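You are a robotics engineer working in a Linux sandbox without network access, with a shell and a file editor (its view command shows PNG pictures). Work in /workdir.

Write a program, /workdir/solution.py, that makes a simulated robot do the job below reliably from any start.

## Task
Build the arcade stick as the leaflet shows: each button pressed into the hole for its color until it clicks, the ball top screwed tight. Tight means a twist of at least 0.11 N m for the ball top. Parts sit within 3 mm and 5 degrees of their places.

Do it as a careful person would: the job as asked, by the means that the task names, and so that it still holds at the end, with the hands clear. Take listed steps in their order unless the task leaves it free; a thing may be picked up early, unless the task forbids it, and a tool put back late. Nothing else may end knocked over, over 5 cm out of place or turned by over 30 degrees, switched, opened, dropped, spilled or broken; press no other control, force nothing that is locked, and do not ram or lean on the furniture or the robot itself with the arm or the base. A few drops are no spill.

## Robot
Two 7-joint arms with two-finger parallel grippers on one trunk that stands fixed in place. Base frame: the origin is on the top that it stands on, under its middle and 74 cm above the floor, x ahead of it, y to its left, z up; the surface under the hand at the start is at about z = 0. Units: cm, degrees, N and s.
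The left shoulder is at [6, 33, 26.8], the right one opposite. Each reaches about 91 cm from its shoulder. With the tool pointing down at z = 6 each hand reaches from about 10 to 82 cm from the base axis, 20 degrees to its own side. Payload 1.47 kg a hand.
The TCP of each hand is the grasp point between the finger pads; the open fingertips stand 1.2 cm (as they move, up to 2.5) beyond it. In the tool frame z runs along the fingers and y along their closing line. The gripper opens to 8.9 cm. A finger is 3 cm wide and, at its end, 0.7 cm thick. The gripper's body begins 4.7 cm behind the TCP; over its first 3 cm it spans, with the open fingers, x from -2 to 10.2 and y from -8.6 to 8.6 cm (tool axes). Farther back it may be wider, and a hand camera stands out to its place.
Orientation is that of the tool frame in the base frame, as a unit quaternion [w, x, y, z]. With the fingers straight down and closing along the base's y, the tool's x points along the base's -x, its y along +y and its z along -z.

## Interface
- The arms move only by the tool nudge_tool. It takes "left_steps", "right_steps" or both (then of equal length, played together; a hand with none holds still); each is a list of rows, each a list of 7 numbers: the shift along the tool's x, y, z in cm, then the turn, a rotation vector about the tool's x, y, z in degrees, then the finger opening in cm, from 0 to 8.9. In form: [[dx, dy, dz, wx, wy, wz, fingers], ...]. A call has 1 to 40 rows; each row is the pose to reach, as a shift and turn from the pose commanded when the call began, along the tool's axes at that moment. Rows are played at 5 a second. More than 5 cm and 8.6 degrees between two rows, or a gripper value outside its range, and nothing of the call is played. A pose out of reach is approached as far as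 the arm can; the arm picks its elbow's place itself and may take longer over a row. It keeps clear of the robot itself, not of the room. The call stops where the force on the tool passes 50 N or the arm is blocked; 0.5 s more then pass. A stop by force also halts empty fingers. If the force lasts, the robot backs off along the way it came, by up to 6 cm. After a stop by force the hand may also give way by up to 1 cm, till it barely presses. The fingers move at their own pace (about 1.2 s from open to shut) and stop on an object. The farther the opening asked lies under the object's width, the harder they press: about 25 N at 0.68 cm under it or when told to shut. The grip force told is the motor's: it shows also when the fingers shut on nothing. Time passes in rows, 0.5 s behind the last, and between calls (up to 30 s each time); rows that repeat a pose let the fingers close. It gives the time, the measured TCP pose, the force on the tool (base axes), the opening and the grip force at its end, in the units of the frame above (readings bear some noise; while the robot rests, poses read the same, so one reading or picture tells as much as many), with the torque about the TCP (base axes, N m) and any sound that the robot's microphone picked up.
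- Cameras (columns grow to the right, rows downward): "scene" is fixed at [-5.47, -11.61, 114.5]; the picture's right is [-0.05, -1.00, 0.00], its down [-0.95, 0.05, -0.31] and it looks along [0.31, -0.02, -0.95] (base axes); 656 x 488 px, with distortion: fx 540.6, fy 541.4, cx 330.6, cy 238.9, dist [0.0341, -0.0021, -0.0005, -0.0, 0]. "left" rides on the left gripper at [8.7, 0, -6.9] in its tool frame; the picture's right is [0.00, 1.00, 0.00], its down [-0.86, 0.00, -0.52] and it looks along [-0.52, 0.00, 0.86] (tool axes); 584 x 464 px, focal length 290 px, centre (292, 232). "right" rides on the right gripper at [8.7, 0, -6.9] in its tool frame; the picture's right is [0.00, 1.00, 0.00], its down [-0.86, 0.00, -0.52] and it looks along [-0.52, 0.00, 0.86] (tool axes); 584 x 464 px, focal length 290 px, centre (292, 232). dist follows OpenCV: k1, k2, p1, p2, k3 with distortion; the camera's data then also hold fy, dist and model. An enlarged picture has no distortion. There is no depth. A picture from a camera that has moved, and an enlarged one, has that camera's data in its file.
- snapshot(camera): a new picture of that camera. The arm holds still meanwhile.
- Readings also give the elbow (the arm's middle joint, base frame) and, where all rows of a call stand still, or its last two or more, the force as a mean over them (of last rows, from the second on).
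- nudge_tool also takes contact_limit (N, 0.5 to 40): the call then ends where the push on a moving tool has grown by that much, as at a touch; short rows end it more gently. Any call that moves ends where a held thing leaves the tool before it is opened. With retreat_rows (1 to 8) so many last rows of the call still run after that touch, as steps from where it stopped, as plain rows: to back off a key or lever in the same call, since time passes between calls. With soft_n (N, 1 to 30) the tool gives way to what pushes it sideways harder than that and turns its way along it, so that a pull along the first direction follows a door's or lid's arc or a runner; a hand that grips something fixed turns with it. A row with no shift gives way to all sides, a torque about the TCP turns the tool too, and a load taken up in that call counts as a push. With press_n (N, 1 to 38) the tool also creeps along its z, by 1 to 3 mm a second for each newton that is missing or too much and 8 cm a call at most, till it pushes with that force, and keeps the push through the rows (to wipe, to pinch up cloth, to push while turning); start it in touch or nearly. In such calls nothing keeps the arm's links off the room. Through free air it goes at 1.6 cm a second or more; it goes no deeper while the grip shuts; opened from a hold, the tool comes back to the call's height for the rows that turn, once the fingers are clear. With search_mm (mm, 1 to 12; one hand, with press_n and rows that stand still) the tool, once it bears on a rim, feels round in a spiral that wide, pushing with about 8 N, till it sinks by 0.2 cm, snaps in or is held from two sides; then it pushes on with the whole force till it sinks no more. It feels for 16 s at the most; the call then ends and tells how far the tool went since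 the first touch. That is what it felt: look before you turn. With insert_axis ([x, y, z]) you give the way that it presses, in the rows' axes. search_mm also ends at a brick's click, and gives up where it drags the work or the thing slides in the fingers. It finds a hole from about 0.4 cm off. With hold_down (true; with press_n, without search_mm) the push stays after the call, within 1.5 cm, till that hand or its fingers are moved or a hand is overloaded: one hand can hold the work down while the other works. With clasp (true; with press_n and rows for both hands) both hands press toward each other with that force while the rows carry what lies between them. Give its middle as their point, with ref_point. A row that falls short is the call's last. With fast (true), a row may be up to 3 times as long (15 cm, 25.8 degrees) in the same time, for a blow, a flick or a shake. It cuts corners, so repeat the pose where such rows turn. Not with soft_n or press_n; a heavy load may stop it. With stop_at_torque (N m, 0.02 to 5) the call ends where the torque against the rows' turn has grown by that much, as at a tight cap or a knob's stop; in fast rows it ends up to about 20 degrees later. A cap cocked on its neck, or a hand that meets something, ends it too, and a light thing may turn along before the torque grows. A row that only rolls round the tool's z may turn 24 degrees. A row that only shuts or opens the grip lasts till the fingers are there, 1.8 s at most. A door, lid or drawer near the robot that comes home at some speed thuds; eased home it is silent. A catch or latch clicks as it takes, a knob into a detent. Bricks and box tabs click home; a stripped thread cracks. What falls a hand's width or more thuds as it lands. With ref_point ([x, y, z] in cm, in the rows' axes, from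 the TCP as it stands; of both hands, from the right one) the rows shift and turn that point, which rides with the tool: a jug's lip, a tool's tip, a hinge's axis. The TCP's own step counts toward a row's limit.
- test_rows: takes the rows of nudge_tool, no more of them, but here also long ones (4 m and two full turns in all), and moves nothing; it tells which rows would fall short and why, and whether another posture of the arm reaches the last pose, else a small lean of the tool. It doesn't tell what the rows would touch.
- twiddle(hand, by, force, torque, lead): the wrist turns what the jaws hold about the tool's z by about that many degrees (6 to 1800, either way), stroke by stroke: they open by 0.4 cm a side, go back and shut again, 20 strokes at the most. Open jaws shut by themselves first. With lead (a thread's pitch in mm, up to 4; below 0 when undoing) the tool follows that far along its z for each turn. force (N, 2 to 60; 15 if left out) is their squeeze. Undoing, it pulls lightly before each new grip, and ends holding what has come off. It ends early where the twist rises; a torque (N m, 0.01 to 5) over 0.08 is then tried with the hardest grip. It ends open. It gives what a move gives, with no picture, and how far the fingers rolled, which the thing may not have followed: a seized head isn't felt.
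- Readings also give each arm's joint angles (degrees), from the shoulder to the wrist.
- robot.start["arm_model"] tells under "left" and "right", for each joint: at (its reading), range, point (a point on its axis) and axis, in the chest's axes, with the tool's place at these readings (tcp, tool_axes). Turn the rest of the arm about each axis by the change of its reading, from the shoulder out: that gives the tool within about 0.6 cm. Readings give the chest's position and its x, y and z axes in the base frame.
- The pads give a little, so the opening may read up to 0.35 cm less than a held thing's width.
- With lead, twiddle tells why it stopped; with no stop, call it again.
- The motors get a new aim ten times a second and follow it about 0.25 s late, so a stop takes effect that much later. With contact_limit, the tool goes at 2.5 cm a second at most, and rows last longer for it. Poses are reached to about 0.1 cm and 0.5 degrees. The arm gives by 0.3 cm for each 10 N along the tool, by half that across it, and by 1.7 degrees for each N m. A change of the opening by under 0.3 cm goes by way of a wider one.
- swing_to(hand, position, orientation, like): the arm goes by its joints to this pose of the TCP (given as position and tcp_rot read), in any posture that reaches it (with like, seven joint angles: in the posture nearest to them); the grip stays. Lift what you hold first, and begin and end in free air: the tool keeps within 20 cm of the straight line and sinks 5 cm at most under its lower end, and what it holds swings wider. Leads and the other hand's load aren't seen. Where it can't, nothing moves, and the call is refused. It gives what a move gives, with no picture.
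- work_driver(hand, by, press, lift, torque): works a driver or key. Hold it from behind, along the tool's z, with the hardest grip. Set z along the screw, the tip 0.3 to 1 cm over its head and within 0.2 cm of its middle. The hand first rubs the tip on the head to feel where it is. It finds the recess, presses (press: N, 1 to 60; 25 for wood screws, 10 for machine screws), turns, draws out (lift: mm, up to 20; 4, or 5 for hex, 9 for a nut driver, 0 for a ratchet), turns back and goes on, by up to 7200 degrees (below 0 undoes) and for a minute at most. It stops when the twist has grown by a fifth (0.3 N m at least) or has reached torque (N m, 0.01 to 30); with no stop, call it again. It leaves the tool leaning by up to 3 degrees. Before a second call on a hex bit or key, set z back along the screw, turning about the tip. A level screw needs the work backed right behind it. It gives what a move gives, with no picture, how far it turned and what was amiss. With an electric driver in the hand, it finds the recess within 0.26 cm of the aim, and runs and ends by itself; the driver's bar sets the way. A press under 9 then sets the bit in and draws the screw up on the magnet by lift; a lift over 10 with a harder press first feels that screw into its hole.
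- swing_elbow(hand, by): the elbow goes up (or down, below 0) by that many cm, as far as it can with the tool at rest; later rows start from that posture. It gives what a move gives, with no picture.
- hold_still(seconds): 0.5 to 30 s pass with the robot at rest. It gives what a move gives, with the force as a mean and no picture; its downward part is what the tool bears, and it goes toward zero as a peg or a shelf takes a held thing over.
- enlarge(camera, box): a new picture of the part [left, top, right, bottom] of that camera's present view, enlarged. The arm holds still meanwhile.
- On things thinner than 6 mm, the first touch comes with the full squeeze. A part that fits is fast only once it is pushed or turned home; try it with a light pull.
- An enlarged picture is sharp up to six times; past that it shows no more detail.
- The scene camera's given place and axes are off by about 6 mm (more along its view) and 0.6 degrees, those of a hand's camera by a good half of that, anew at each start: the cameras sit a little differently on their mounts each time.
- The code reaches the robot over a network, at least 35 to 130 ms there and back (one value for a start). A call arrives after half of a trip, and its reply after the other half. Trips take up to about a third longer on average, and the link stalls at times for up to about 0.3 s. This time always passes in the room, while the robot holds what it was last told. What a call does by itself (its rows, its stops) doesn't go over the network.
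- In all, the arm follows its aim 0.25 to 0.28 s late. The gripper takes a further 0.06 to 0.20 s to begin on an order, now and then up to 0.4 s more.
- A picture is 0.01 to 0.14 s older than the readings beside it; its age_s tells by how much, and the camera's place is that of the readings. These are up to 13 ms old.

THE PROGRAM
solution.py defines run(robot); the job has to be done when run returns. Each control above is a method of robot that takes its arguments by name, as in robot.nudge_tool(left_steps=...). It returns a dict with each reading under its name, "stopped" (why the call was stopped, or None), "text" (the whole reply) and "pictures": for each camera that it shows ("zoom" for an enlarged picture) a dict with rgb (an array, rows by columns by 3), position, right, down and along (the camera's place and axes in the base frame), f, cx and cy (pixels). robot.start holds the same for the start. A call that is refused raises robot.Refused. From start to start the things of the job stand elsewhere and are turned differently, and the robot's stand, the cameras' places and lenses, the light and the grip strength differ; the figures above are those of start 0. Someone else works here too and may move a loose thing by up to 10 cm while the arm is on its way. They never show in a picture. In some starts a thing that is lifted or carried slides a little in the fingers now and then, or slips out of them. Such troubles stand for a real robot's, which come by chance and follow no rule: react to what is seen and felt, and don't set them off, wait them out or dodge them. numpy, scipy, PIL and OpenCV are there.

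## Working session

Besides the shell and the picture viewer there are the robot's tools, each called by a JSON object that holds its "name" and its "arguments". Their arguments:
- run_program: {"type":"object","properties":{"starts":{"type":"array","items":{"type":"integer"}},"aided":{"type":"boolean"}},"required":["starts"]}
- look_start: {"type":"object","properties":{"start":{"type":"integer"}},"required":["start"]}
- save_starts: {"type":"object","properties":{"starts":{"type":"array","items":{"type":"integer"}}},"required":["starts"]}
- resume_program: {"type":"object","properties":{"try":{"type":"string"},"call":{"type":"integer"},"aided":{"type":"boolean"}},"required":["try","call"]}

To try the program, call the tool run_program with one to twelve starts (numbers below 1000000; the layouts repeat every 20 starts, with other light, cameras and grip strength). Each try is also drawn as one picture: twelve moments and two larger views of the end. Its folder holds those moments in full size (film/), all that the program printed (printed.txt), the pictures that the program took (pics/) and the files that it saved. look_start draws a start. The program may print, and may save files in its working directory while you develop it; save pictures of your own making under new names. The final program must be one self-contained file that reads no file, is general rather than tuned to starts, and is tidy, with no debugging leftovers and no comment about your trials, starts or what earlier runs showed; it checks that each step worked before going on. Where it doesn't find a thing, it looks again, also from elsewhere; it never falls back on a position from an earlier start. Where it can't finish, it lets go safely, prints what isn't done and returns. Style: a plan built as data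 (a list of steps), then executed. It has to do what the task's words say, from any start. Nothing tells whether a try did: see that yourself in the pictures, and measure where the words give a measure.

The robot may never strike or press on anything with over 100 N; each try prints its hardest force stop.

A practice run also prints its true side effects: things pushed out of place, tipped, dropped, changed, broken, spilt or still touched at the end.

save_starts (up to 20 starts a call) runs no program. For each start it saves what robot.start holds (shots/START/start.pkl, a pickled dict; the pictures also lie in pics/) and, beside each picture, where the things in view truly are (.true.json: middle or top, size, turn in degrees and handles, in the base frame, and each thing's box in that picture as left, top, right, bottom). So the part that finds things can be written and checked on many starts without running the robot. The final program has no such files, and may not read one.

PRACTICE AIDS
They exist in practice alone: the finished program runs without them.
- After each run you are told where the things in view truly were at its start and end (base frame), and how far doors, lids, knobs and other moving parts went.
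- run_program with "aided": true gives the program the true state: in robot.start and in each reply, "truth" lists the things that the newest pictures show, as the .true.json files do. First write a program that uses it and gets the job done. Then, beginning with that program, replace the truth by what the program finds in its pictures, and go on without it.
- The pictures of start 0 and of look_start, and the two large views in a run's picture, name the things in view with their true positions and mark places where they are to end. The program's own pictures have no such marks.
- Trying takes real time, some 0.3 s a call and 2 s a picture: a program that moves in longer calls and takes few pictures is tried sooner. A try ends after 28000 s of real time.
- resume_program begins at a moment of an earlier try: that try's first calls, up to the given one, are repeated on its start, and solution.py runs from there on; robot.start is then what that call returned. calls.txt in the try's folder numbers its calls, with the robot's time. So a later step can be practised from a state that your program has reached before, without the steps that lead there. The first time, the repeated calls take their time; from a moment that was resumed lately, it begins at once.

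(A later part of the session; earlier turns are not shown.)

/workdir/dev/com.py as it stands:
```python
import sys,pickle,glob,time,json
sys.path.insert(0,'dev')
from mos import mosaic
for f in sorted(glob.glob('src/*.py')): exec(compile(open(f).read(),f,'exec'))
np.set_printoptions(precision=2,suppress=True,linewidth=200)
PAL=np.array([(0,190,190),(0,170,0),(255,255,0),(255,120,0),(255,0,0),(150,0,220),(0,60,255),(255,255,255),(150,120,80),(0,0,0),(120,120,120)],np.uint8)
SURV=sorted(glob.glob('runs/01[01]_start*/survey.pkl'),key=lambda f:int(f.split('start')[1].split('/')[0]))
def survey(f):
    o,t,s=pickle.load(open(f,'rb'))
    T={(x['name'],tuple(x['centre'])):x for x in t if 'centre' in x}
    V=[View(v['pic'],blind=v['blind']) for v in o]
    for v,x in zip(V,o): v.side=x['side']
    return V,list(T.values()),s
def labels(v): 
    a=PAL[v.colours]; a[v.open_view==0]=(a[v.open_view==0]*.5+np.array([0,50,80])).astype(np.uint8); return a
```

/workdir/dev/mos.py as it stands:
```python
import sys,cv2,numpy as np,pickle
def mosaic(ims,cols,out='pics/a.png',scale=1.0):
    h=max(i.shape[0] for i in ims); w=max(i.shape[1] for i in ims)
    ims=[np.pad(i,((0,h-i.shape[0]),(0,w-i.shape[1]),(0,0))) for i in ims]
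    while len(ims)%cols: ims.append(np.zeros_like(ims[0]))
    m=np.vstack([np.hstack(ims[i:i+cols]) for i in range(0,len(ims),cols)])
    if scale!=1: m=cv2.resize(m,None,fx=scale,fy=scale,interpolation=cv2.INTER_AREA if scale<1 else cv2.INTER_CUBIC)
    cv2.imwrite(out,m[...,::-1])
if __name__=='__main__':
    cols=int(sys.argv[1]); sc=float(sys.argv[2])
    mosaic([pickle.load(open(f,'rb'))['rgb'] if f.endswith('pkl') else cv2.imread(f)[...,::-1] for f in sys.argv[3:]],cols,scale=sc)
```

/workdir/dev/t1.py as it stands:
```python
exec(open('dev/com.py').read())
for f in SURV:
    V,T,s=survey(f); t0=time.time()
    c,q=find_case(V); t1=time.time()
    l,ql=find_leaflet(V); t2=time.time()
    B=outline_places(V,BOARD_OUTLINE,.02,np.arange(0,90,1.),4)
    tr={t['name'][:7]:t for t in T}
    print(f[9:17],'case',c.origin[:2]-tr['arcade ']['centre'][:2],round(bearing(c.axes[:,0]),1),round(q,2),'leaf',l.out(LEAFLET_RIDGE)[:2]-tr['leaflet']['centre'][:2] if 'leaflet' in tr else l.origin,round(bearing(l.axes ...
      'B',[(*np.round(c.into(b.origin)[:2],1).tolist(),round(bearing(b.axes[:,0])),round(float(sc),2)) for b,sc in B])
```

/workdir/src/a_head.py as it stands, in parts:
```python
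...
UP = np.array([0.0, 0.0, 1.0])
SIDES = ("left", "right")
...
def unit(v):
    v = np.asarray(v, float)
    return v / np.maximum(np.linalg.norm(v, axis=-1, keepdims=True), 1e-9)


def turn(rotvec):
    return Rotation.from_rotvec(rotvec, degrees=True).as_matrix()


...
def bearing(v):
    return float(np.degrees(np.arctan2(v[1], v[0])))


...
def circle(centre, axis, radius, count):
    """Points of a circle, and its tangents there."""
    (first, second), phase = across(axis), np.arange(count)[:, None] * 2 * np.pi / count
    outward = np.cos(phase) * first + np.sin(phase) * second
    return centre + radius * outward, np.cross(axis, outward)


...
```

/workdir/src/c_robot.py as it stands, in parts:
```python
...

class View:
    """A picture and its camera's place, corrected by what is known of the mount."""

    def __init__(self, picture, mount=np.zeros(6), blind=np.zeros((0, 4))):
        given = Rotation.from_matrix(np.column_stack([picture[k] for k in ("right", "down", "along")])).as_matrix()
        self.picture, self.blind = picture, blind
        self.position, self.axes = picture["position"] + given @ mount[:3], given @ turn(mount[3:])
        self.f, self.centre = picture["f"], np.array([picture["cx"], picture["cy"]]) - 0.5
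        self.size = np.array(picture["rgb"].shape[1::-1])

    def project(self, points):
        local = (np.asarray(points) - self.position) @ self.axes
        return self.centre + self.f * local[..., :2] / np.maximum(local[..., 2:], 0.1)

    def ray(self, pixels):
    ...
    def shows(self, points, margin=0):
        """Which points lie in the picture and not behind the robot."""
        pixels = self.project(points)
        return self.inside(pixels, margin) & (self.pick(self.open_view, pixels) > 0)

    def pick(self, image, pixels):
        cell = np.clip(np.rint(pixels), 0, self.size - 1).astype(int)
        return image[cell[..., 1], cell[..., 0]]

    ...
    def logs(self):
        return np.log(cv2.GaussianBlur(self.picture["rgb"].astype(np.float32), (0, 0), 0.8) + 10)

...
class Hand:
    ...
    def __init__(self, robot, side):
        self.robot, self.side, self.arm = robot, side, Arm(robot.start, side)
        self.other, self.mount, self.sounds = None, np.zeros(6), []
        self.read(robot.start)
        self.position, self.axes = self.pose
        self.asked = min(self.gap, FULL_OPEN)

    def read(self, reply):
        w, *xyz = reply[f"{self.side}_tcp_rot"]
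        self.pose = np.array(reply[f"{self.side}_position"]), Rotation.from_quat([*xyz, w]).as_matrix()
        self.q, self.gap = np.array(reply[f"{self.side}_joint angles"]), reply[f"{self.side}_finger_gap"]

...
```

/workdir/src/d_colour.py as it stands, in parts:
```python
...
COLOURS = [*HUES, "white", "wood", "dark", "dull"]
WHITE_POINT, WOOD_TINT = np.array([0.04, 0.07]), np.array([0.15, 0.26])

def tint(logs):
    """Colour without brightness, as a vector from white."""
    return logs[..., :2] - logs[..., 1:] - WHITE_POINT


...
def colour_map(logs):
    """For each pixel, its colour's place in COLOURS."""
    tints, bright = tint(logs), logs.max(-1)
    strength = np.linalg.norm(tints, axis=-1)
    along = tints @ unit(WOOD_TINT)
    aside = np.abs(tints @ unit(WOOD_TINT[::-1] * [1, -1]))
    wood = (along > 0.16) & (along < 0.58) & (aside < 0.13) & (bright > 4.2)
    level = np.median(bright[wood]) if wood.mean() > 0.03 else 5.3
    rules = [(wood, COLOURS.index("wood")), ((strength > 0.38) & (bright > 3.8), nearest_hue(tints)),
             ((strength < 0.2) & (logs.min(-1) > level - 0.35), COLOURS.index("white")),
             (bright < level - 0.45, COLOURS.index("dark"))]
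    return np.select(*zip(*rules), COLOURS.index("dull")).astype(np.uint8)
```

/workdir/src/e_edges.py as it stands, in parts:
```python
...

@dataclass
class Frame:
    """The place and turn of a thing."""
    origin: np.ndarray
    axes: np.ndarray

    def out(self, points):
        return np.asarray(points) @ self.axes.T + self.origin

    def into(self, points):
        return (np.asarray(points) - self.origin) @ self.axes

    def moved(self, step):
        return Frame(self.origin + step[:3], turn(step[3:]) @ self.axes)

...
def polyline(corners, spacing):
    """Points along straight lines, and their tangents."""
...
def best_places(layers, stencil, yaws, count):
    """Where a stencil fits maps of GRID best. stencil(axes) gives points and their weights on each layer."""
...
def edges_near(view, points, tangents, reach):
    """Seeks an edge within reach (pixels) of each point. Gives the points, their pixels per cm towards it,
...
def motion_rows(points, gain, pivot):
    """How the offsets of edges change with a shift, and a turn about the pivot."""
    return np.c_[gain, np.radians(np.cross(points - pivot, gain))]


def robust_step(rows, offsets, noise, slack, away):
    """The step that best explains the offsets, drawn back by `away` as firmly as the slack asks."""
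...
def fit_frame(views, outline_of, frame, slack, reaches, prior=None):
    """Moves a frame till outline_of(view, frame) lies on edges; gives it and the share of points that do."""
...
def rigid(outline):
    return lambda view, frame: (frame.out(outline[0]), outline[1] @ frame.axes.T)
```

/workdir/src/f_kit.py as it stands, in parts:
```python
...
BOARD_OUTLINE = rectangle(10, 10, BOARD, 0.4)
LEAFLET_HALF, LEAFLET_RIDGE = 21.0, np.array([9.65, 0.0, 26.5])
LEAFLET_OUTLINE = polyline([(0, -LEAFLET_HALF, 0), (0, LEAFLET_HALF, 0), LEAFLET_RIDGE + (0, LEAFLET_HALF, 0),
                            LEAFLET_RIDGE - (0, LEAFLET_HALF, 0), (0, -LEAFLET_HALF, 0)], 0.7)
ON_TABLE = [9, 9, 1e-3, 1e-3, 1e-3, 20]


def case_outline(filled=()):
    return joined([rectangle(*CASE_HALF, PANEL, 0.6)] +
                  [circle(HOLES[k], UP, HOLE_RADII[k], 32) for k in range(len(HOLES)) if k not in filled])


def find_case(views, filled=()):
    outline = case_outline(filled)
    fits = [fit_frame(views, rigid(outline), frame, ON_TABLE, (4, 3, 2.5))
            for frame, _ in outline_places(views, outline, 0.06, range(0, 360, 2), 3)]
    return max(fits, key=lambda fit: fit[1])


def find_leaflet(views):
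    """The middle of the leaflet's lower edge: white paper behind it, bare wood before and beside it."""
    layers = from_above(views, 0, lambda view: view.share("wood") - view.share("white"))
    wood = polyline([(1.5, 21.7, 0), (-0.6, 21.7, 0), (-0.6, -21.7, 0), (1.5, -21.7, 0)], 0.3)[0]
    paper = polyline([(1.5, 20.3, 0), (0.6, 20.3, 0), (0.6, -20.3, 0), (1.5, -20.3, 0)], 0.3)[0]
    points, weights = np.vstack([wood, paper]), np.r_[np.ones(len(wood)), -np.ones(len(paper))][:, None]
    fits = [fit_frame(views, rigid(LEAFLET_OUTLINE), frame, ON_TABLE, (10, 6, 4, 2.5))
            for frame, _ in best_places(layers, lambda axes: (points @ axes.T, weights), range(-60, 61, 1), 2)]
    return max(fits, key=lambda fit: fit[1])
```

View /workdir/pics/a.png

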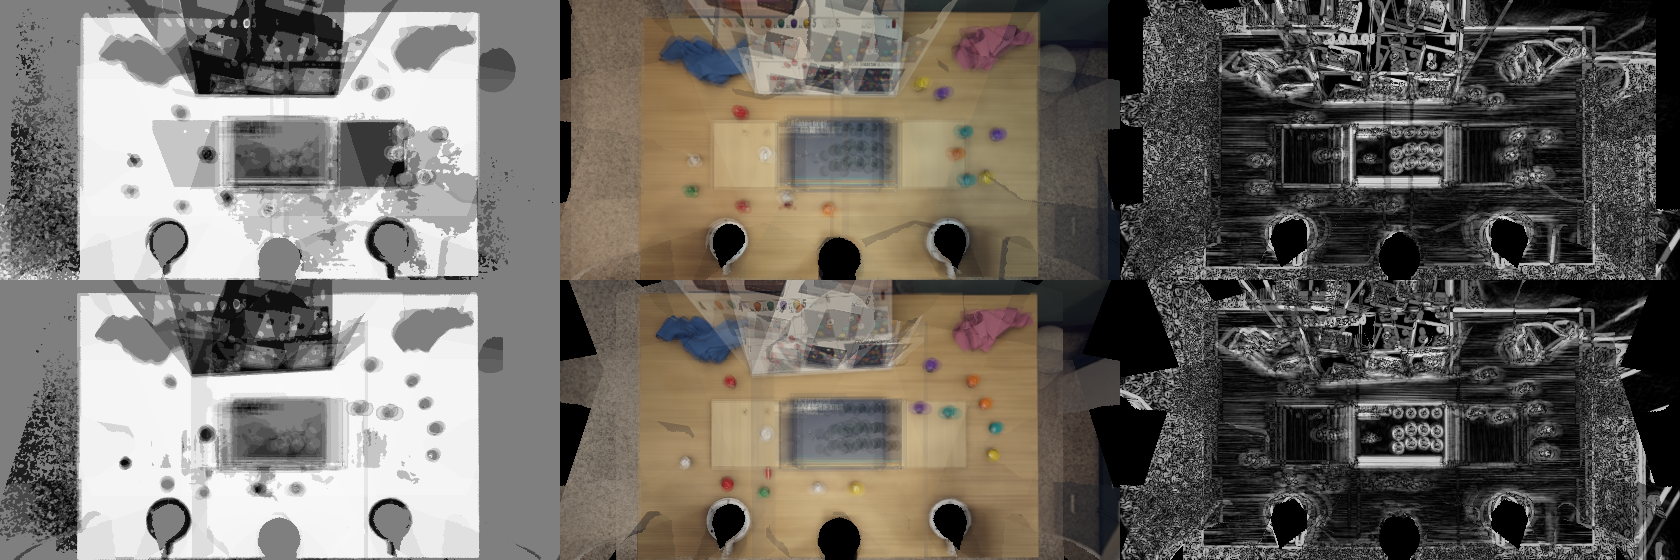

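```bash
cd /workdir; python3 - <<'E'
exec(open('dev/com.py').read())
for f in SURV:
    V,T,s=survey(f); c=np.array([t for t in T if 'case' in t['name']][0]['centre'])
    P=np.array([(x,y,0) for x in np.arange(0,45,1.) for y in np.arange(-50,50,1.) if abs(x)>12 or abs(y)>40])+[0,c[1],0]
    P=P[(np.abs(P[:,0]-c[0])>13)|(np.abs(P[:,1]-c[1])>41)]
    B=np.array([(x,y*m,.9) for x in np.arange(-8,8,1.) for y in np.arange(21,36,1.) for m in (-1,1)])+[c[0],c[1],0]
    o=[];b=[];w=[]
    for v in V:
        t=v.pick(tint(v.logs),v.project(P[v.shows(P)])); o.append(np.median(t,0))
        t=v.pick(tint(v.logs),v.project(B[v.shows(B)])); b.append(np.median(t,0)-o[-1])
        t=tint(v.logs)[(v.open_view>0)&(v.logs.max(-1)>4.4)]; t=t[(t[:,0]>-.05)&(t[:,0]<.35)&(t[:,1]>.1)&(t[:,1]<.5)]; w.append(np.median(t,0))
    print(f[14:17],(np.array(o)*100).round().astype(int).tolist(),np.min(b,0),(np.array([np.median(w[:4],0),np.median(w[4:],0)])*100).round().tolist())
E
```

```text
0/s [[18, 26], [18, 24], [18, 24], [19, 27], [23, 30], [22, 27], [22, 29], [23, 29]] [-0.07 -0.09] [[18.0, 25.0], [22.0, 27.0]]
1/s [[13, 23], [12, 20], [13, 20], [15, 24], [20, 26], [19, 24], [20, 25], [19, 26]] [-0.09 -0.09] [[13.0, 21.0], [19.0, 24.0]]
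3/s [[16, 27], [15, 24], [16, 28], [16, 26], [5, 20], [4, 16], [5, 19], [6, 17]] [-0.06 -0.07] [[15.0, 25.0], [5.0, 20.0]]
16/ [[15, 27], [14, 25], [15, 27], [15, 25], [13, 24], [13, 24], [13, 23], [14, 25]] [-0.06 -0.07] [[15.0, 26.0], [14.0, 24.0]]
22/ [[13, 24], [12, 22], [14, 24], [14, 23], [22, 29], [21, 27], [22, 28], [23, 27]] [-0.07 -0.07] [[13.0, 24.0], [22.0, 27.0]]
25/ [[17, 25], [17, 24], [18, 26], [18, 25], [17, 26], [16, 24], [17, 24], [18, 23]] [-0.07 -0.07] [[17.0, 25.0], [17.0, 25.0]]
26/ [[15, 24], [14, 23], [14, 23], [14, 21], [14, 22], [14, 24], [14, 21], [15, 24]] [-0.06 -0.07] [[14.0, 22.0], [15.0, 24.0]]
27/ [[15, 19], [15, 19], [15, 18], [16, 21], [13, 19], [13, 19], [13, 19], [14, 19]] [-0.06 -0.06] [[15.0, 20.0], [13.0, 19.0]]
29/ [[13, 24], [12, 23], [12, 23], [13, 26], [15, 27], [14, 25], [15, 28], [15, 28]] [-0.07 -0.07] [[13.0, 25.0], [15.0, 27.0]]
32/ [[12, 22], [12, 21], [13, 23], [13, 22], [12, 24], [11, 21], [12, 23], [14, 23]] [-0.07 -0.07] [[12.0, 23.0], [12.0, 23.0]]
35/ [[17, 21], [17, 22], [17, 21], [18, 24], [18, 23], [18, 20], [19, 23], [19, 23]] [-0.06 -0.06] [[17.0, 22.0], [18.0, 22.0]]
38/ [[13, 24], [12, 23], [13, 24], [12, 23], [14, 22], [14, 23], [13, 21], [15, 24]] [-0.06 -0.06] [[12.0, 24.0], [14.0, 23.0]]
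```

```bash
cd /workdir; python3 - <<'E'
s=open('src/c_robot.py').read()
s=s.replace('''class View:
    """A picture and its camera's place, corrected by what is known of the mount."""

    def __init__(self, picture, mount=np.zeros(6), blind=np.zeros((0, 4))):
        given = Rotation.from_matrix(np.column_stack([picture[k] for k in ("right", "down", "along")])).as_matrix()
        self.picture, self.blind = picture, blind
''','''@dataclass
class Camera:
    """How a hand's camera differs from its data: a shift and turn on its mount, and a colour cast."""
    mount: np.ndarray = field(default_factory=lambda: np.zeros(6))
    cast: np.ndarray = field(default_factory=lambda: np.zeros(3))


class View:
    """A picture with its camera's place; `blind` is the robot as balls."""

    def __init__(self, picture, camera, blind):
        given = Rotation.from_matrix(np.column_stack([picture[k] for k in ("right", "down", "along")])).as_matrix()
        self.picture, self.camera, self.blind, mount = picture, camera, blind, camera.mount
''')
s=s.replace('''    def project(self, points):''','''    def renewed(self):
        return View(self.picture, self.camera, self.blind)

    def project(self, points):''')
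s=s.replace('''        return np.log(cv2.GaussianBlur(self.picture["rgb"].astype(np.float32), (0, 0), 0.8) + 10)''','''        smooth = cv2.GaussianBlur(self.picture["rgb"].astype(np.float32), (0, 0), 0.8)
        return np.log(smooth + 10) - self.camera.cast.astype(np.float32)''')
s=s.replace("self.other, self.mount, self.sounds = None, np.zeros(6), []","self.other, self.camera, self.sounds = None, Camera(), []").replace("self.mount","self.camera")
open('src/c_robot.py','w').write(s)
s=open('src/d_colour.py').read()
s=s.replace("np.array([0.15, 0.26])","np.array([0.15, 0.24])").replace("(along > 0.16)","(along > 0.13)").replace("(strength < 0.2)","(strength < 0.16)")
s+='''

def balance(camera, views):
    """Sets a camera's colour cast by the wood in its views."""
    logs = np.vstack([view.logs[view.open_view > 0] for view in views])
    tints, wood = tint(logs[logs.max(1) > 4.4]), WOOD_TINT
    for _ in range(3):
        wood = np.median(tints[np.linalg.norm(tints - wood, axis=1) < 0.17], 0)
    camera.cast = camera.cast + [wood[0] - WOOD_TINT[0], 0, WOOD_TINT[1] - wood[1]]
'''
open('src/d_colour.py','w').write(s)
s=open('dev/com.py').read()
s=s.replace('''    V=[View(v['pic'],blind=v['blind']) for v in o]
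    for v,x in zip(V,o): v.side=x['side']
''','''    C={k:Camera() for k in SIDES}
    V=[View(v['pic'],C[v['side']],v['blind']) for v in o]
    for c in C.values(): balance(c,[v for v in V if v.camera is c])
    V=[v.renewed() for v in V]
''')
s+='''
def draw(im,v,P,col=(0,255,0),k=1):
    for u in v.project(P): cv2.circle(im,tuple(np.clip(np.rint((u+.5)*k*16-8),-9999,99999).astype(int).tolist()),8,col,-1,cv2.LINE_AA,4)
    return im
'''
open('dev/com.py','w').write(s)
s=open('src/f_kit.py').read()
s=s.replace('''    fits = [fit_frame(views, rigid(LEAFLET_OUTLINE), frame, ON_TABLE, (10, 6, 4, 2.5))
            for frame, _ in best_places(layers, lambda axes: (points @ axes.T, weights), range(-60, 61, 1), 2)]
    return max(fits, key=lambda fit: fit[1])''','''    (frame, score), = best_places(layers, lambda axes: (points @ axes.T, weights), range(-60, 61, 1), 1)
    return fit_frame(views, rigid(LEAFLET_OUTLINE), frame, ON_TABLE, (10, 6, 4, 2.5))[0], score''')
open('src/f_kit.py','w').write(s)
E
python3 dev/t1.py
python3 - <<'E'
exec(open('dev/com.py').read())
ims=[]
for f,k in ((SURV[3],0),(SURV[9],4)):
    V,T,s=survey(f); l,_=find_leaflet(V)
    v=V[k]; im=cv2.resize(v.picture['rgb'],None,fx=2,fy=2,interpolation=cv2.INTER_CUBIC)
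    ims.append(draw(im,v,l.out(LEAFLET_OUTLINE[0]),k=2)[300:])
mosaic(ims,1)
E
```

```text
start0/s case [ 0.05 -0.09] -0.2 0.56 leaf [0.34 0.04] 0.3 0.88 B [(-0.3, 28.0, 0, 0.7), (-0.0, -27.8, 0, 0.64), (0.7, 4.3, 1, 0.55), (0.8, -7.7, 89, 0.49)]
start1/s case [-0.17  0.04] 0.2 0.32 leaf [0.56 0.26] 1.2 0.77 B [(0.2, 28.2, 0, 0.63), (-0.0, -28.2, 89, 0.53), (1.0, 5.7, 2, 0.51), (1.0, -5.1, 88, 0.47)]
start3/s case [-0.15  0.5 ] -0.3 0.38 leaf [49.55  3.66 -0.  ] -0.1 0.62 B [(-0.0, 28.0, 0, 0.57), (0.7, 4.9, 2, 0.48), (0.3, -28.4, 1, 0.48), (32.8, -49.8, 0, 0.46)]
start16/ case [-0.04  0.05] -0.3 0.41 leaf [0.39 0.  ] -0.4 0.89 B [(0.2, -27.9, 0, 0.7), (0.5, 29.4, 2, 0.61), (0.9, 5.8, 1, 0.55), (1.0, -4.4, 88, 0.49)]
start22/ case [ 0.29 -0.03] 0.5 0.42 leaf [51.07 -1.9  -0.  ] 8.4 0.82 B [(-0.0, 27.9, 0, 0.63), (-0.5, -27.9, 0, 0.63), (0.5, -7.8, 88, 0.5), (0.4, 8.1, 1, 0.48)]
start25/ case [0.13 0.02] -0.1 0.41 leaf [49.45  1.02  0.  ] -0.7 0.7 B [(-0.1, -27.9, 0, 0.57), (0.8, -7.8, 89, 0.44), (0.8, 5.4, 1, 0.44), (-0.2, 27.6, 1, 0.43)]
start26/ case [0.17 0.2 ] 0.0 0.43 leaf [0.48 0.02] 0.5 0.76 B [(-0.2, -28.0, 0, 0.61), (-0.2, 27.8, 1, 0.56), (0.4, 5.9, 1, 0.52), (0.4, -8.2, 89, 0.49)]
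start27/ case [0.02 0.15] -0.2 0.5 leaf [ 48.94 -11.72   0.  ] -0.7 0.88 B [(-0.1, 27.9, 0, 0.72), (0.1, -28.2, 1, 0.64), (0.6, 8.1, 1, 0.55), (0.9, -8.0, 88, 0.49)]
start29/ case [0.17 0.34] 0.0 0.35 leaf [ 49.82 -21.93  -0.  ] 3.2 0.87 B [(-0.2, 27.8, 0, 0.67), (-0.2, -28.3, 0, 0.55), (0.4, 5.9, 1, 0.5), (0.7, -7.6, 89, 0.46)]
start32/ case [-0.18 -0.22] -0.0 0.49 leaf [0.77 0.19] -0.6 0.66 B [(0.2, -27.7, 0, 0.64), (0.8, -7.9, 89, 0.51), (0.5, 28.1, 0, 0.48), (0.8, 8.0, 2, 0.47)]
start35/ case [-0.03  0.07] -0.6 0.51 leaf [0.56 0.15] 0.4 0.78 B [(-0.3, 28.0, 0, 0.73), (0.0, -27.8, 0, 0.65), (0.9, 4.6, 0, 0.53), (1.0, -8.0, 89, 0.52)]
start38/ case [-0.11 -0.01] -0.1 0.39 leaf [47.72 20.15  0.  ] -0.0 0.67 B [(0.1, 28.0, 0, 0.73), (1.3, 8.2, 0, 0.52), (1.0, -4.4, 87, 0.47), (0.2, -28.1, 89, 0.46)]
```

View /workdir/pics/a.png

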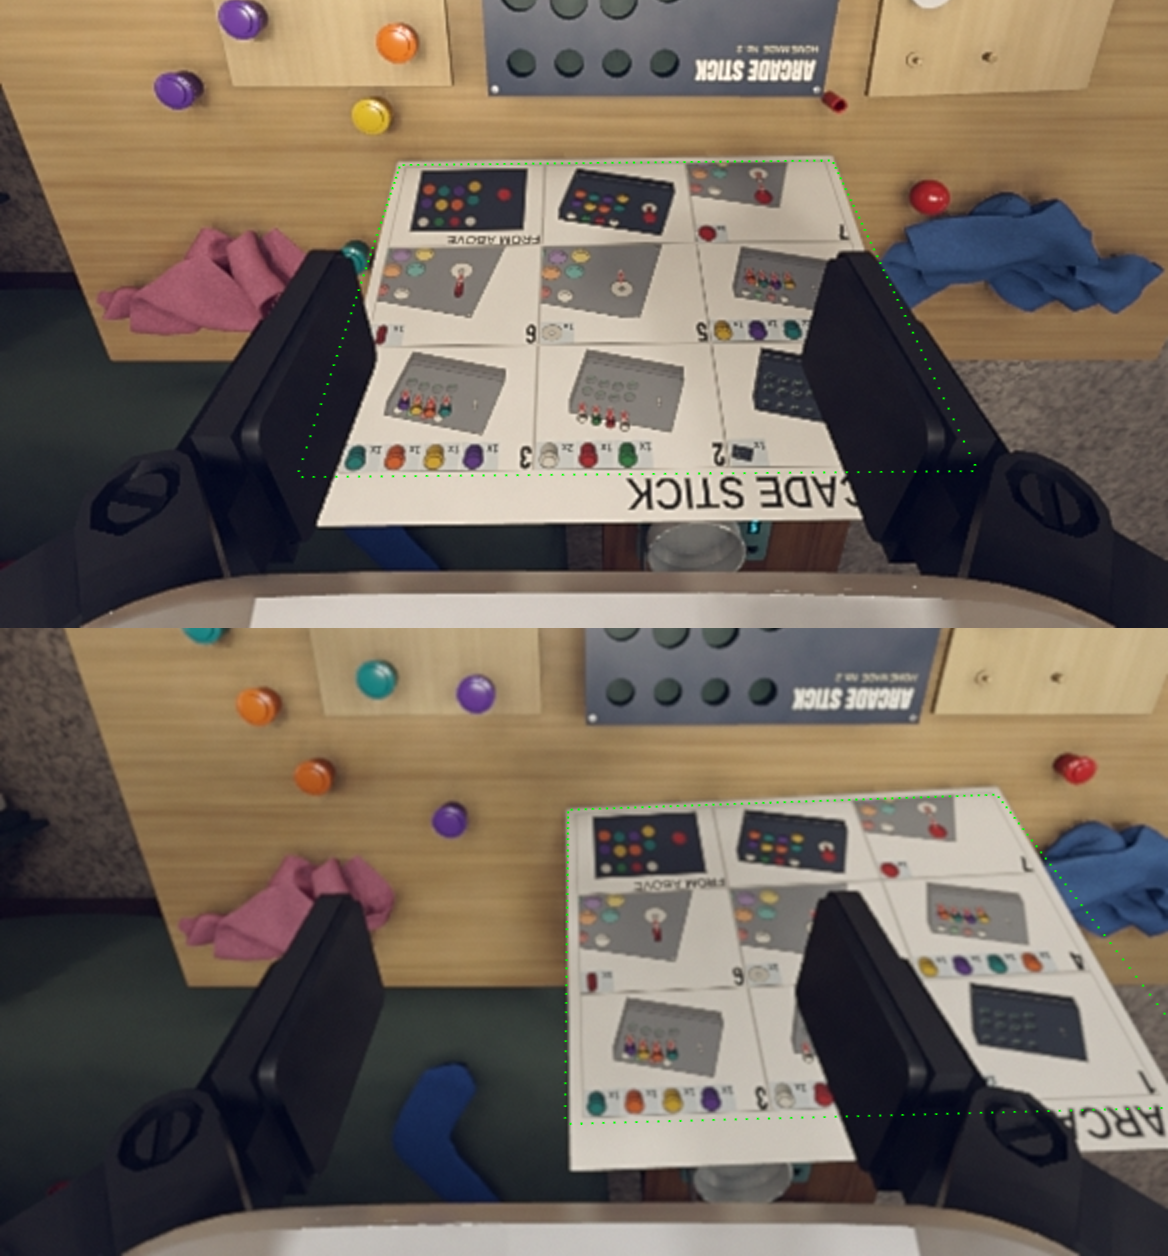

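```bash
cd /workdir; cat >> src/f_kit.py <<'E'


def calibrate(views, case, reaches):
    """Fits the cameras' mounts and the case's place together; gives the case and each view's share of edges."""
    cameras = list({id(view.camera): view.camera for view in views}.values())
    outline, slack = rigid(case_outline()), np.r_[ON_TABLE, [0.3, 0.3, 0.4, 0.35, 0.35, 0.35] * len(cameras)]
    for reach in reaches:
        rows, offsets = [], []
        for view in (view.renewed() for view in views):
            points, gain, offset = edges_near(view, *outline(view, case), reach)
            by_mount = -motion_rows(points, gain, view.position) @ np.kron(np.eye(2), view.axes)
            rows.append(np.hstack([motion_rows(points, gain, case.origin)] +
                                  [by_mount * (camera is view.camera) for camera in cameras]))
            offsets.append(offset)
        step = robust_step(np.vstack(rows), np.concatenate(offsets), 0.15 * reach, slack,
                           np.concatenate([np.zeros(6)] + [camera.mount for camera in cameras]))
        case = case.moved(step[:6])
        for camera, change in zip(cameras, step[6:].reshape(-1, 6)):
            camera.mount = camera.mount + change
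    return case, [np.sum(np.abs(offset) < 0.35 * reach) / max(len(offset), 40) for offset in offsets]
E
cat > dev/t2.py <<'E'
exec(open('dev/com.py').read())
X=[]
for f in SURV:
    V,T,s=survey(f); t0=time.time()
    c,q=find_case(V); c,sh=calibrate(V,c,(6,5,4,3,2,2)); V=[v.renewed() for v in V]
    tr={t['name'][:7]:t for t in T}
    print(f[9:17],'case',c.origin[:2]-tr['arcade ']['centre'][:2],round(bearing(c.axes[:,0]),2),np.array(sh),V[0].camera.mount,V[4].camera.mount)
    X.append((V,T,c))
pickle.dump([([(v.picture,v.camera.__dict__,v.blind) for v in V],T,c.__dict__) for V,T,c in X],open('dev/calib.pkl','wb'))
E
cat >> dev/com.py <<'E'
def calibrated():
    return [([View(p,Camera(**c),b) for p,c,b in V],T,Frame(**c)) for V,T,c in pickle.load(open('dev/calib.pkl','rb'))]
E
python3 dev/t2.py
python3 - <<'E'
exec(open('dev/com.py').read())
for V,T,c in calibrated():
    tr={t['name'][:7]:t for t in T}
    if 'leaflet' not in tr: continue
    t=tr['leaflet']; F=Frame(np.r_[t['centre'][:2],0],turn(UP*(t['yaw']+90)))
    def model(x):
        return polyline([(x[0],-x[4],x[1]),(x[0],x[4],x[1]),(x[2],x[4],x[3]),(x[2],-x[4],x[3]),(x[0],-x[4],x[1])],.7)
    # brute force on white/non white
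    def score(x):
        P,Tn=model(x); s=0
        for v in V:
            _,g,o=edges_near(v,F.out(P),Tn@F.axes.T,2); s+=np.sum(np.abs(o)<1)
        return s
    x=np.array([-9.65,0,3.5,26.4,21])
    best=max(((score(np.r_[x[:2],a,b,21]),a,b) for a in np.arange(-1,9,.4) for b in np.arange(25.6,28,.4)))
    print(best)
E
```

```text
start0/s case [-0.05  0.13] 0.02 [1.   0.   0.99 0.51 1.   0.96 1.   0.99] [ 0.12 -0.16  0.06  0.12  0.1  -0.19] [-0.21  0.24 -0.28  0.33 -0.09 -0.16]
start1/s case [-0.05 -0.04] -0.06 [0.99 0.   0.98 0.77 1.   0.98 1.   1.  ] [-0.09  0.15 -0.64  0.14 -0.15 -0.08] [-0.2  -0.07  0.   -0.17 -0.27 -0.28]
start3/s case [0.01 0.1 ] 0.17 [0.95 0.88 0.99 0.63 0.99 0.94 0.99 1.  ] [ 0.08  0.01 -0.46  0.2   0.63 -0.21] [ 0.41  0.08 -0.19  0.28  0.07  0.05]
start16/ case [ 0.06 -0.05] -0.04 [0.99 0.93 1.   0.99 0.99 0.   0.98 0.6 ] [-0.06  0.52 -0.29  0.11  0.06 -0.14] [-0.1  -0.16  0.22 -0.04 -0.14  0.19]
start22/ case [0.1 0. ] 0.08 [1.   0.99 1.   0.98 0.99 0.99 0.99 1.  ] [ 0.08  0.19  0.13 -0.06 -0.03  0.07] [-0.03 -0.17 -0.02  0.11  0.39 -0.28]
start25/ case [0.05 0.01] 0.15 [1.   0.99 1.   0.99 1.   0.99 1.   1.  ] [ 0.17 -0.45  0.37  0.08  0.51  0.06] [-0.17  0.3  -0.14  0.35 -0.09  0.11]
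start26/ case [-0.09 -0.06] 0.09 [1.   0.99 1.   0.99 1.   0.99 1.   0.38] [ 0.2   0.1   0.07 -0.19  0.11  0.03] [ 0.36 -0.17  0.4  -0.22 -0.05 -0.23]
start27/ case [-0.1  0.1] 0.03 [1.   0.87 0.99 0.15 1.   0.99 0.99 0.96] [ 0.34  0.23 -0.13  0.33 -0.24  0.38] [-0.16 -0.06  0.66  0.1   0.35  0.13]
start29/ case [0.09 0.08] 0.01 [1.   0.47 0.98 0.53 1.   0.99 1.   0.99] [ 0.06  0.12 -0.65 -0.01 -0.05  0.02] [-0.03  0.26 -0.2  -0.07  0.28  0.07]
start32/ case [ 0.06 -0.01] -0.0 [1.   0.99 1.   0.86 0.99 0.93 0.99 1.  ] [ 0.18  0.45  0.13 -0.19 -0.01  0.01] [-0.11  0.14 -0.66  0.15 -0.03  0.29]
start35/ case [-0.1  0. ] -0.05 [1.   0.97 1.   0.6  1.   0.99 1.   0.99] [-0.04  0.07 -0.24  0.01 -0.05  0.7 ] [-0.03  0.13 -0.42  0.28  0.06  0.08]
start38/ case [-0.03  0.01] -0.05 [1.   0.99 1.   0.99 0.97 0.91 0.99 0.96] [ 0.08 -0.53  0.12 -0.34 -0.07 -0.11] [-0.46 -0.43 -0.5   0.32  0.09 -0.24]
(np.int64(440), np.float64(5.0), np.float64(26.799999999999997))
(np.int64(326), np.float64(5.0), np.float64(26.799999999999997))
(np.int64(234), np.float64(5.0), np.float64(26.799999999999997))
(np.int64(358), np.float64(5.0), np.float64(26.799999999999997))
(np.int64(369), np.float64(5.4), np.float64(26.799999999999997))
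(np.int64(543), np.float64(5.0), np.float64(26.799999999999997))
```

```bash
cd /workdir; python3 - <<'E'
exec(open('dev/com.py').read())
for V,T,c in calibrated():
    tr={t['name'][:7]:t for t in T}
    if 'leaflet' not in tr: continue
    t=tr['leaflet']; F=Frame(np.r_[t['centre'][:2],0],turn(UP*(t['yaw']+90)))
    o=[]
    for a,b in [((-9.65,-20,0.3),(-9.65,20,0.3)),((5.1,-20,26.6),(5.1,20,26.6))]:
        P,Tn=polyline([a,b],.4); m=np.mean([a,b],0)
        G=Frame(F.out(m),F.axes)
        G,q=fit_frame(V,rigid((P-m,Tn)),G,[2,2,2,1e-3,1e-3,2],(4,3,2))
        o+=[F.into(G.origin)[[0,2]],round(q,2)]
    print(o)
V,T,c=calibrated()[6]
v=V[1]; mosaic([cv2.resize(x.picture['rgb'],None,fx=1.4,fy=1.4,interpolation=cv2.INTER_CUBIC) for x in (V[1],V[5])],2)
E
```

```text
[array([-9.67,  0.69]), np.float64(0.96), array([ 4.69, 27.16]), np.float64(0.69)]
[array([-9.6 ,  0.58]), np.float64(0.96), array([ 6.59, 25.65]), np.float64(1.0)]
[array([-9.56,  0.76]), np.float64(0.97), array([ 7.45, 25.17]), np.float64(0.93)]
[array([-9.64,  0.53]), np.float64(1.0), array([ 5.11, 26.68]), np.float64(1.0)]
[array([-9.47,  0.61]), np.float64(0.98), array([ 6.68, 25.86]), np.float64(1.0)]
[array([-9.78,  0.76]), np.float64(1.0), array([ 4.97, 26.8 ]), np.float64(1.0)]
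```

View /workdir/pics/a.png

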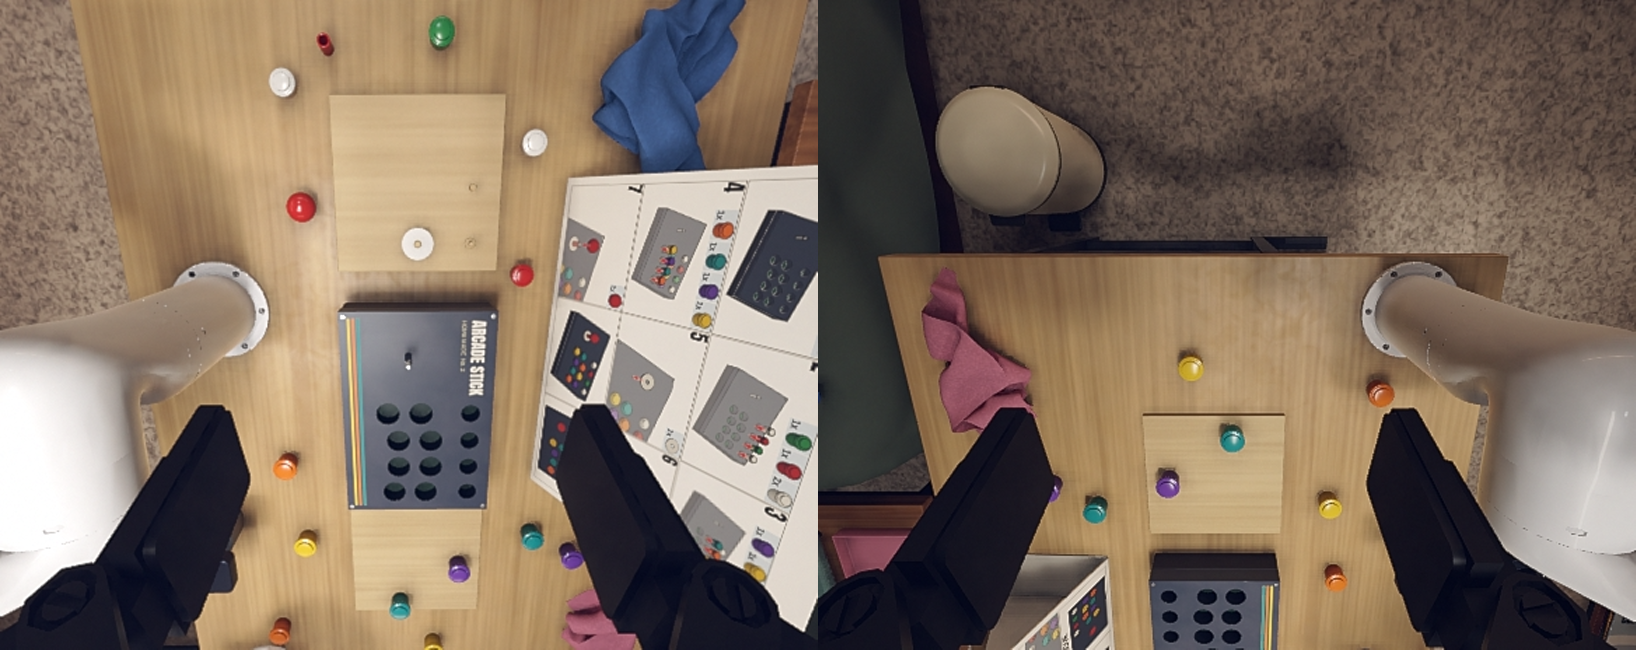

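```bash
cd /workdir; python3 - <<'E'
s=open('src/f_kit.py').read()
s=s.replace('''LEAFLET_HALF, LEAFLET_RIDGE = 21.0, np.array([9.65, 0.0, 26.5])
LEAFLET_OUTLINE = polyline([(0, -LEAFLET_HALF, 0), (0, LEAFLET_HALF, 0), LEAFLET_RIDGE + (0, LEAFLET_HALF, 0),
                            LEAFLET_RIDGE - (0, LEAFLET_HALF, 0), (0, -LEAFLET_HALF, 0)], 0.7)
''','''PAGE_HALF, PAGE_HEIGHT, PAGE_UP, LEAFLET_DEPTH = 21.0, 29.7, unit([1, 0, 3 ** 0.5]), 19.3
''')
s=s.replace('''def case_outline(''','''def on_page(right, up):
    """A point of the page in the leaflet's frame, whose origin lies under the middle of the lower edge."""
    return np.multiply.outer(right, [0, -1, 0]) + np.multiply.outer(up, PAGE_UP) + 0.6 * UP


def case_outline(''')
s=s.replace('''    (frame, score), =''','''    page = polyline(on_page(PAGE_HALF * np.array([-1, 1, 1, -1, -1]), PAGE_HEIGHT * np.array([0, 0, 1, 1, 0])), 0.7)
    (frame, score), =''').replace("rigid(LEAFLET_OUTLINE), frame, ON_TABLE, (10, 6, 4, 2.5)","rigid(page), frame, ON_TABLE, (6, 4, 2.5)")
s=s.replace('''    """The middle of the leaflet's lower edge: white paper behind it, bare wood before and beside it."""''','''    """Finds the leaflet by its lower edge: white paper behind it, bare wood before and beside it."""''')
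open('src/f_kit.py','w').write(s)
E
python3 - <<'E'
exec(open('dev/com.py').read())
ims=[]
for V,T,c in calibrated():
    l,sc=find_leaflet(V); tr={t['name'][:7]:t for t in T}
    if 'leaflet' in tr: print(l.out([9.65,0,0])[:2]-tr['leaflet']['centre'][:2],bearing(l.axes[:,0])-tr['leaflet']['yaw']-90,sc)
    r,u=np.meshgrid(np.arange(-21,21,.1),np.arange(27,0,-.1)); P=l.out(on_page(r,u))
    acc=np.zeros(r.shape+(3,),np.uint8)
    for v in sorted([V[0],V[4]],key=lambda v:v.shows(P).mean()):
        m=v.shows(P); acc[m]=cv2.remap(v.picture['rgb'],v.project(P).astype(np.float32),None,cv2.INTER_CUBIC)[m]
    ims.append(acc)
mosaic(ims,4)
E
```

```text
[0.01 0.07] 0.30141842821308273 0.9122790694236755
[ 0.05 -0.05] 0.08448166922059386 0.9049785733222961
[ 0.15 -0.08] -0.1327138600673834 0.9067652225494385
[-0.01 -0.01] 0.514469392073579 0.9205090999603271
[0.18 0.08] 0.17362760712801162 0.9052407741546631
[-0.06 -0.01] -0.0942546085585434 0.9271749258041382
```

View /workdir/pics/a.png

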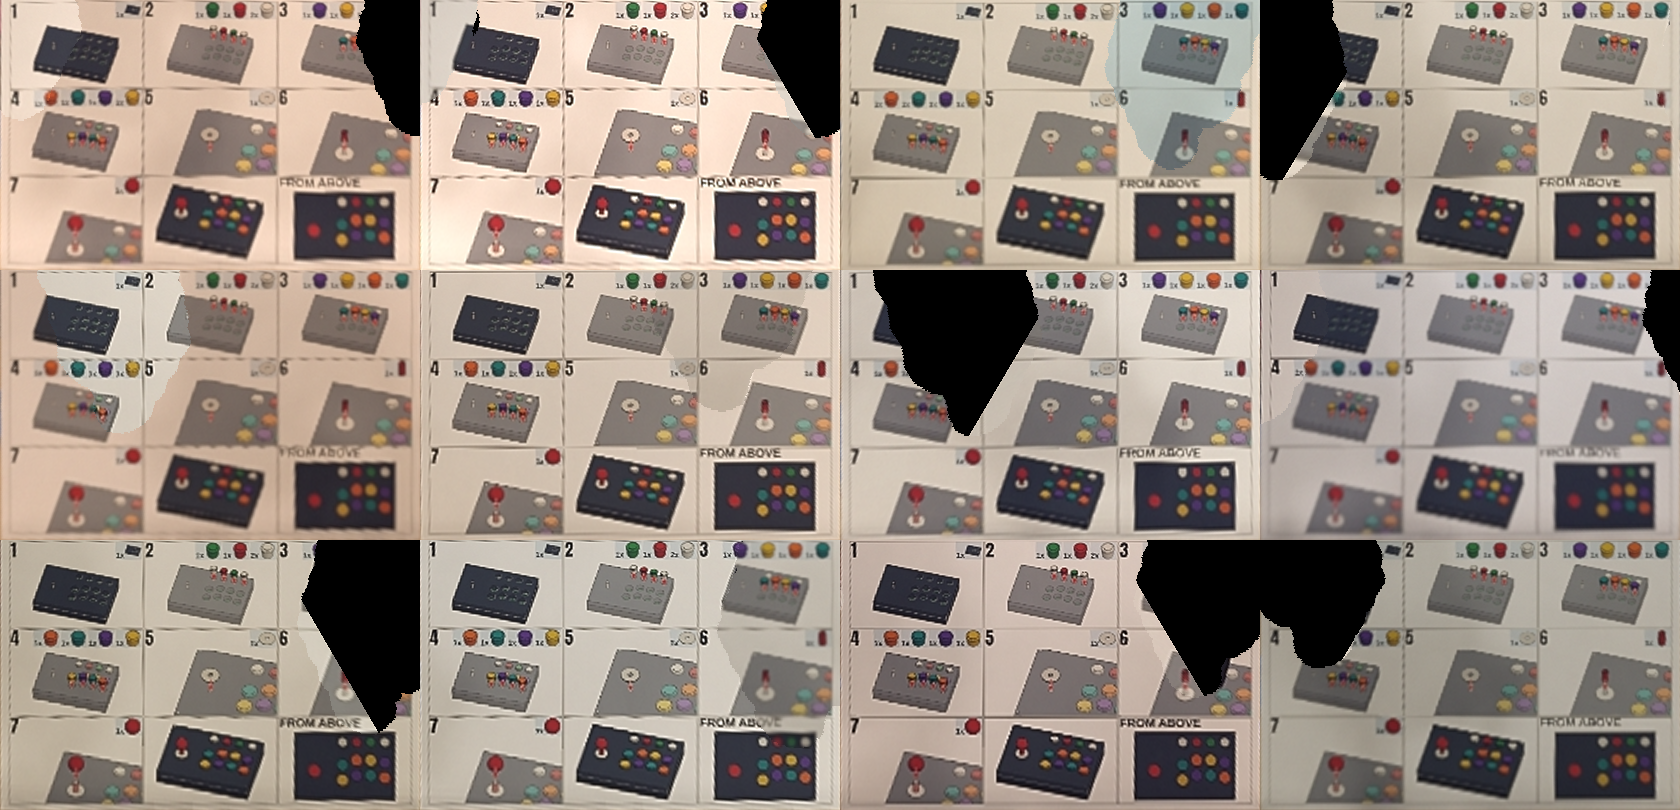

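```bash
cd /workdir; python3 dev/mos.py 4 .75 runs/005_start5/{cover,white,washer,shaft}.pkl runs/007_start10/{held0,held2,sit1}.pkl runs/008_start10/{washer,cover,ball,ball3}.pkl runs/005_start5/peg.pkl
```

```text
(no output)
```

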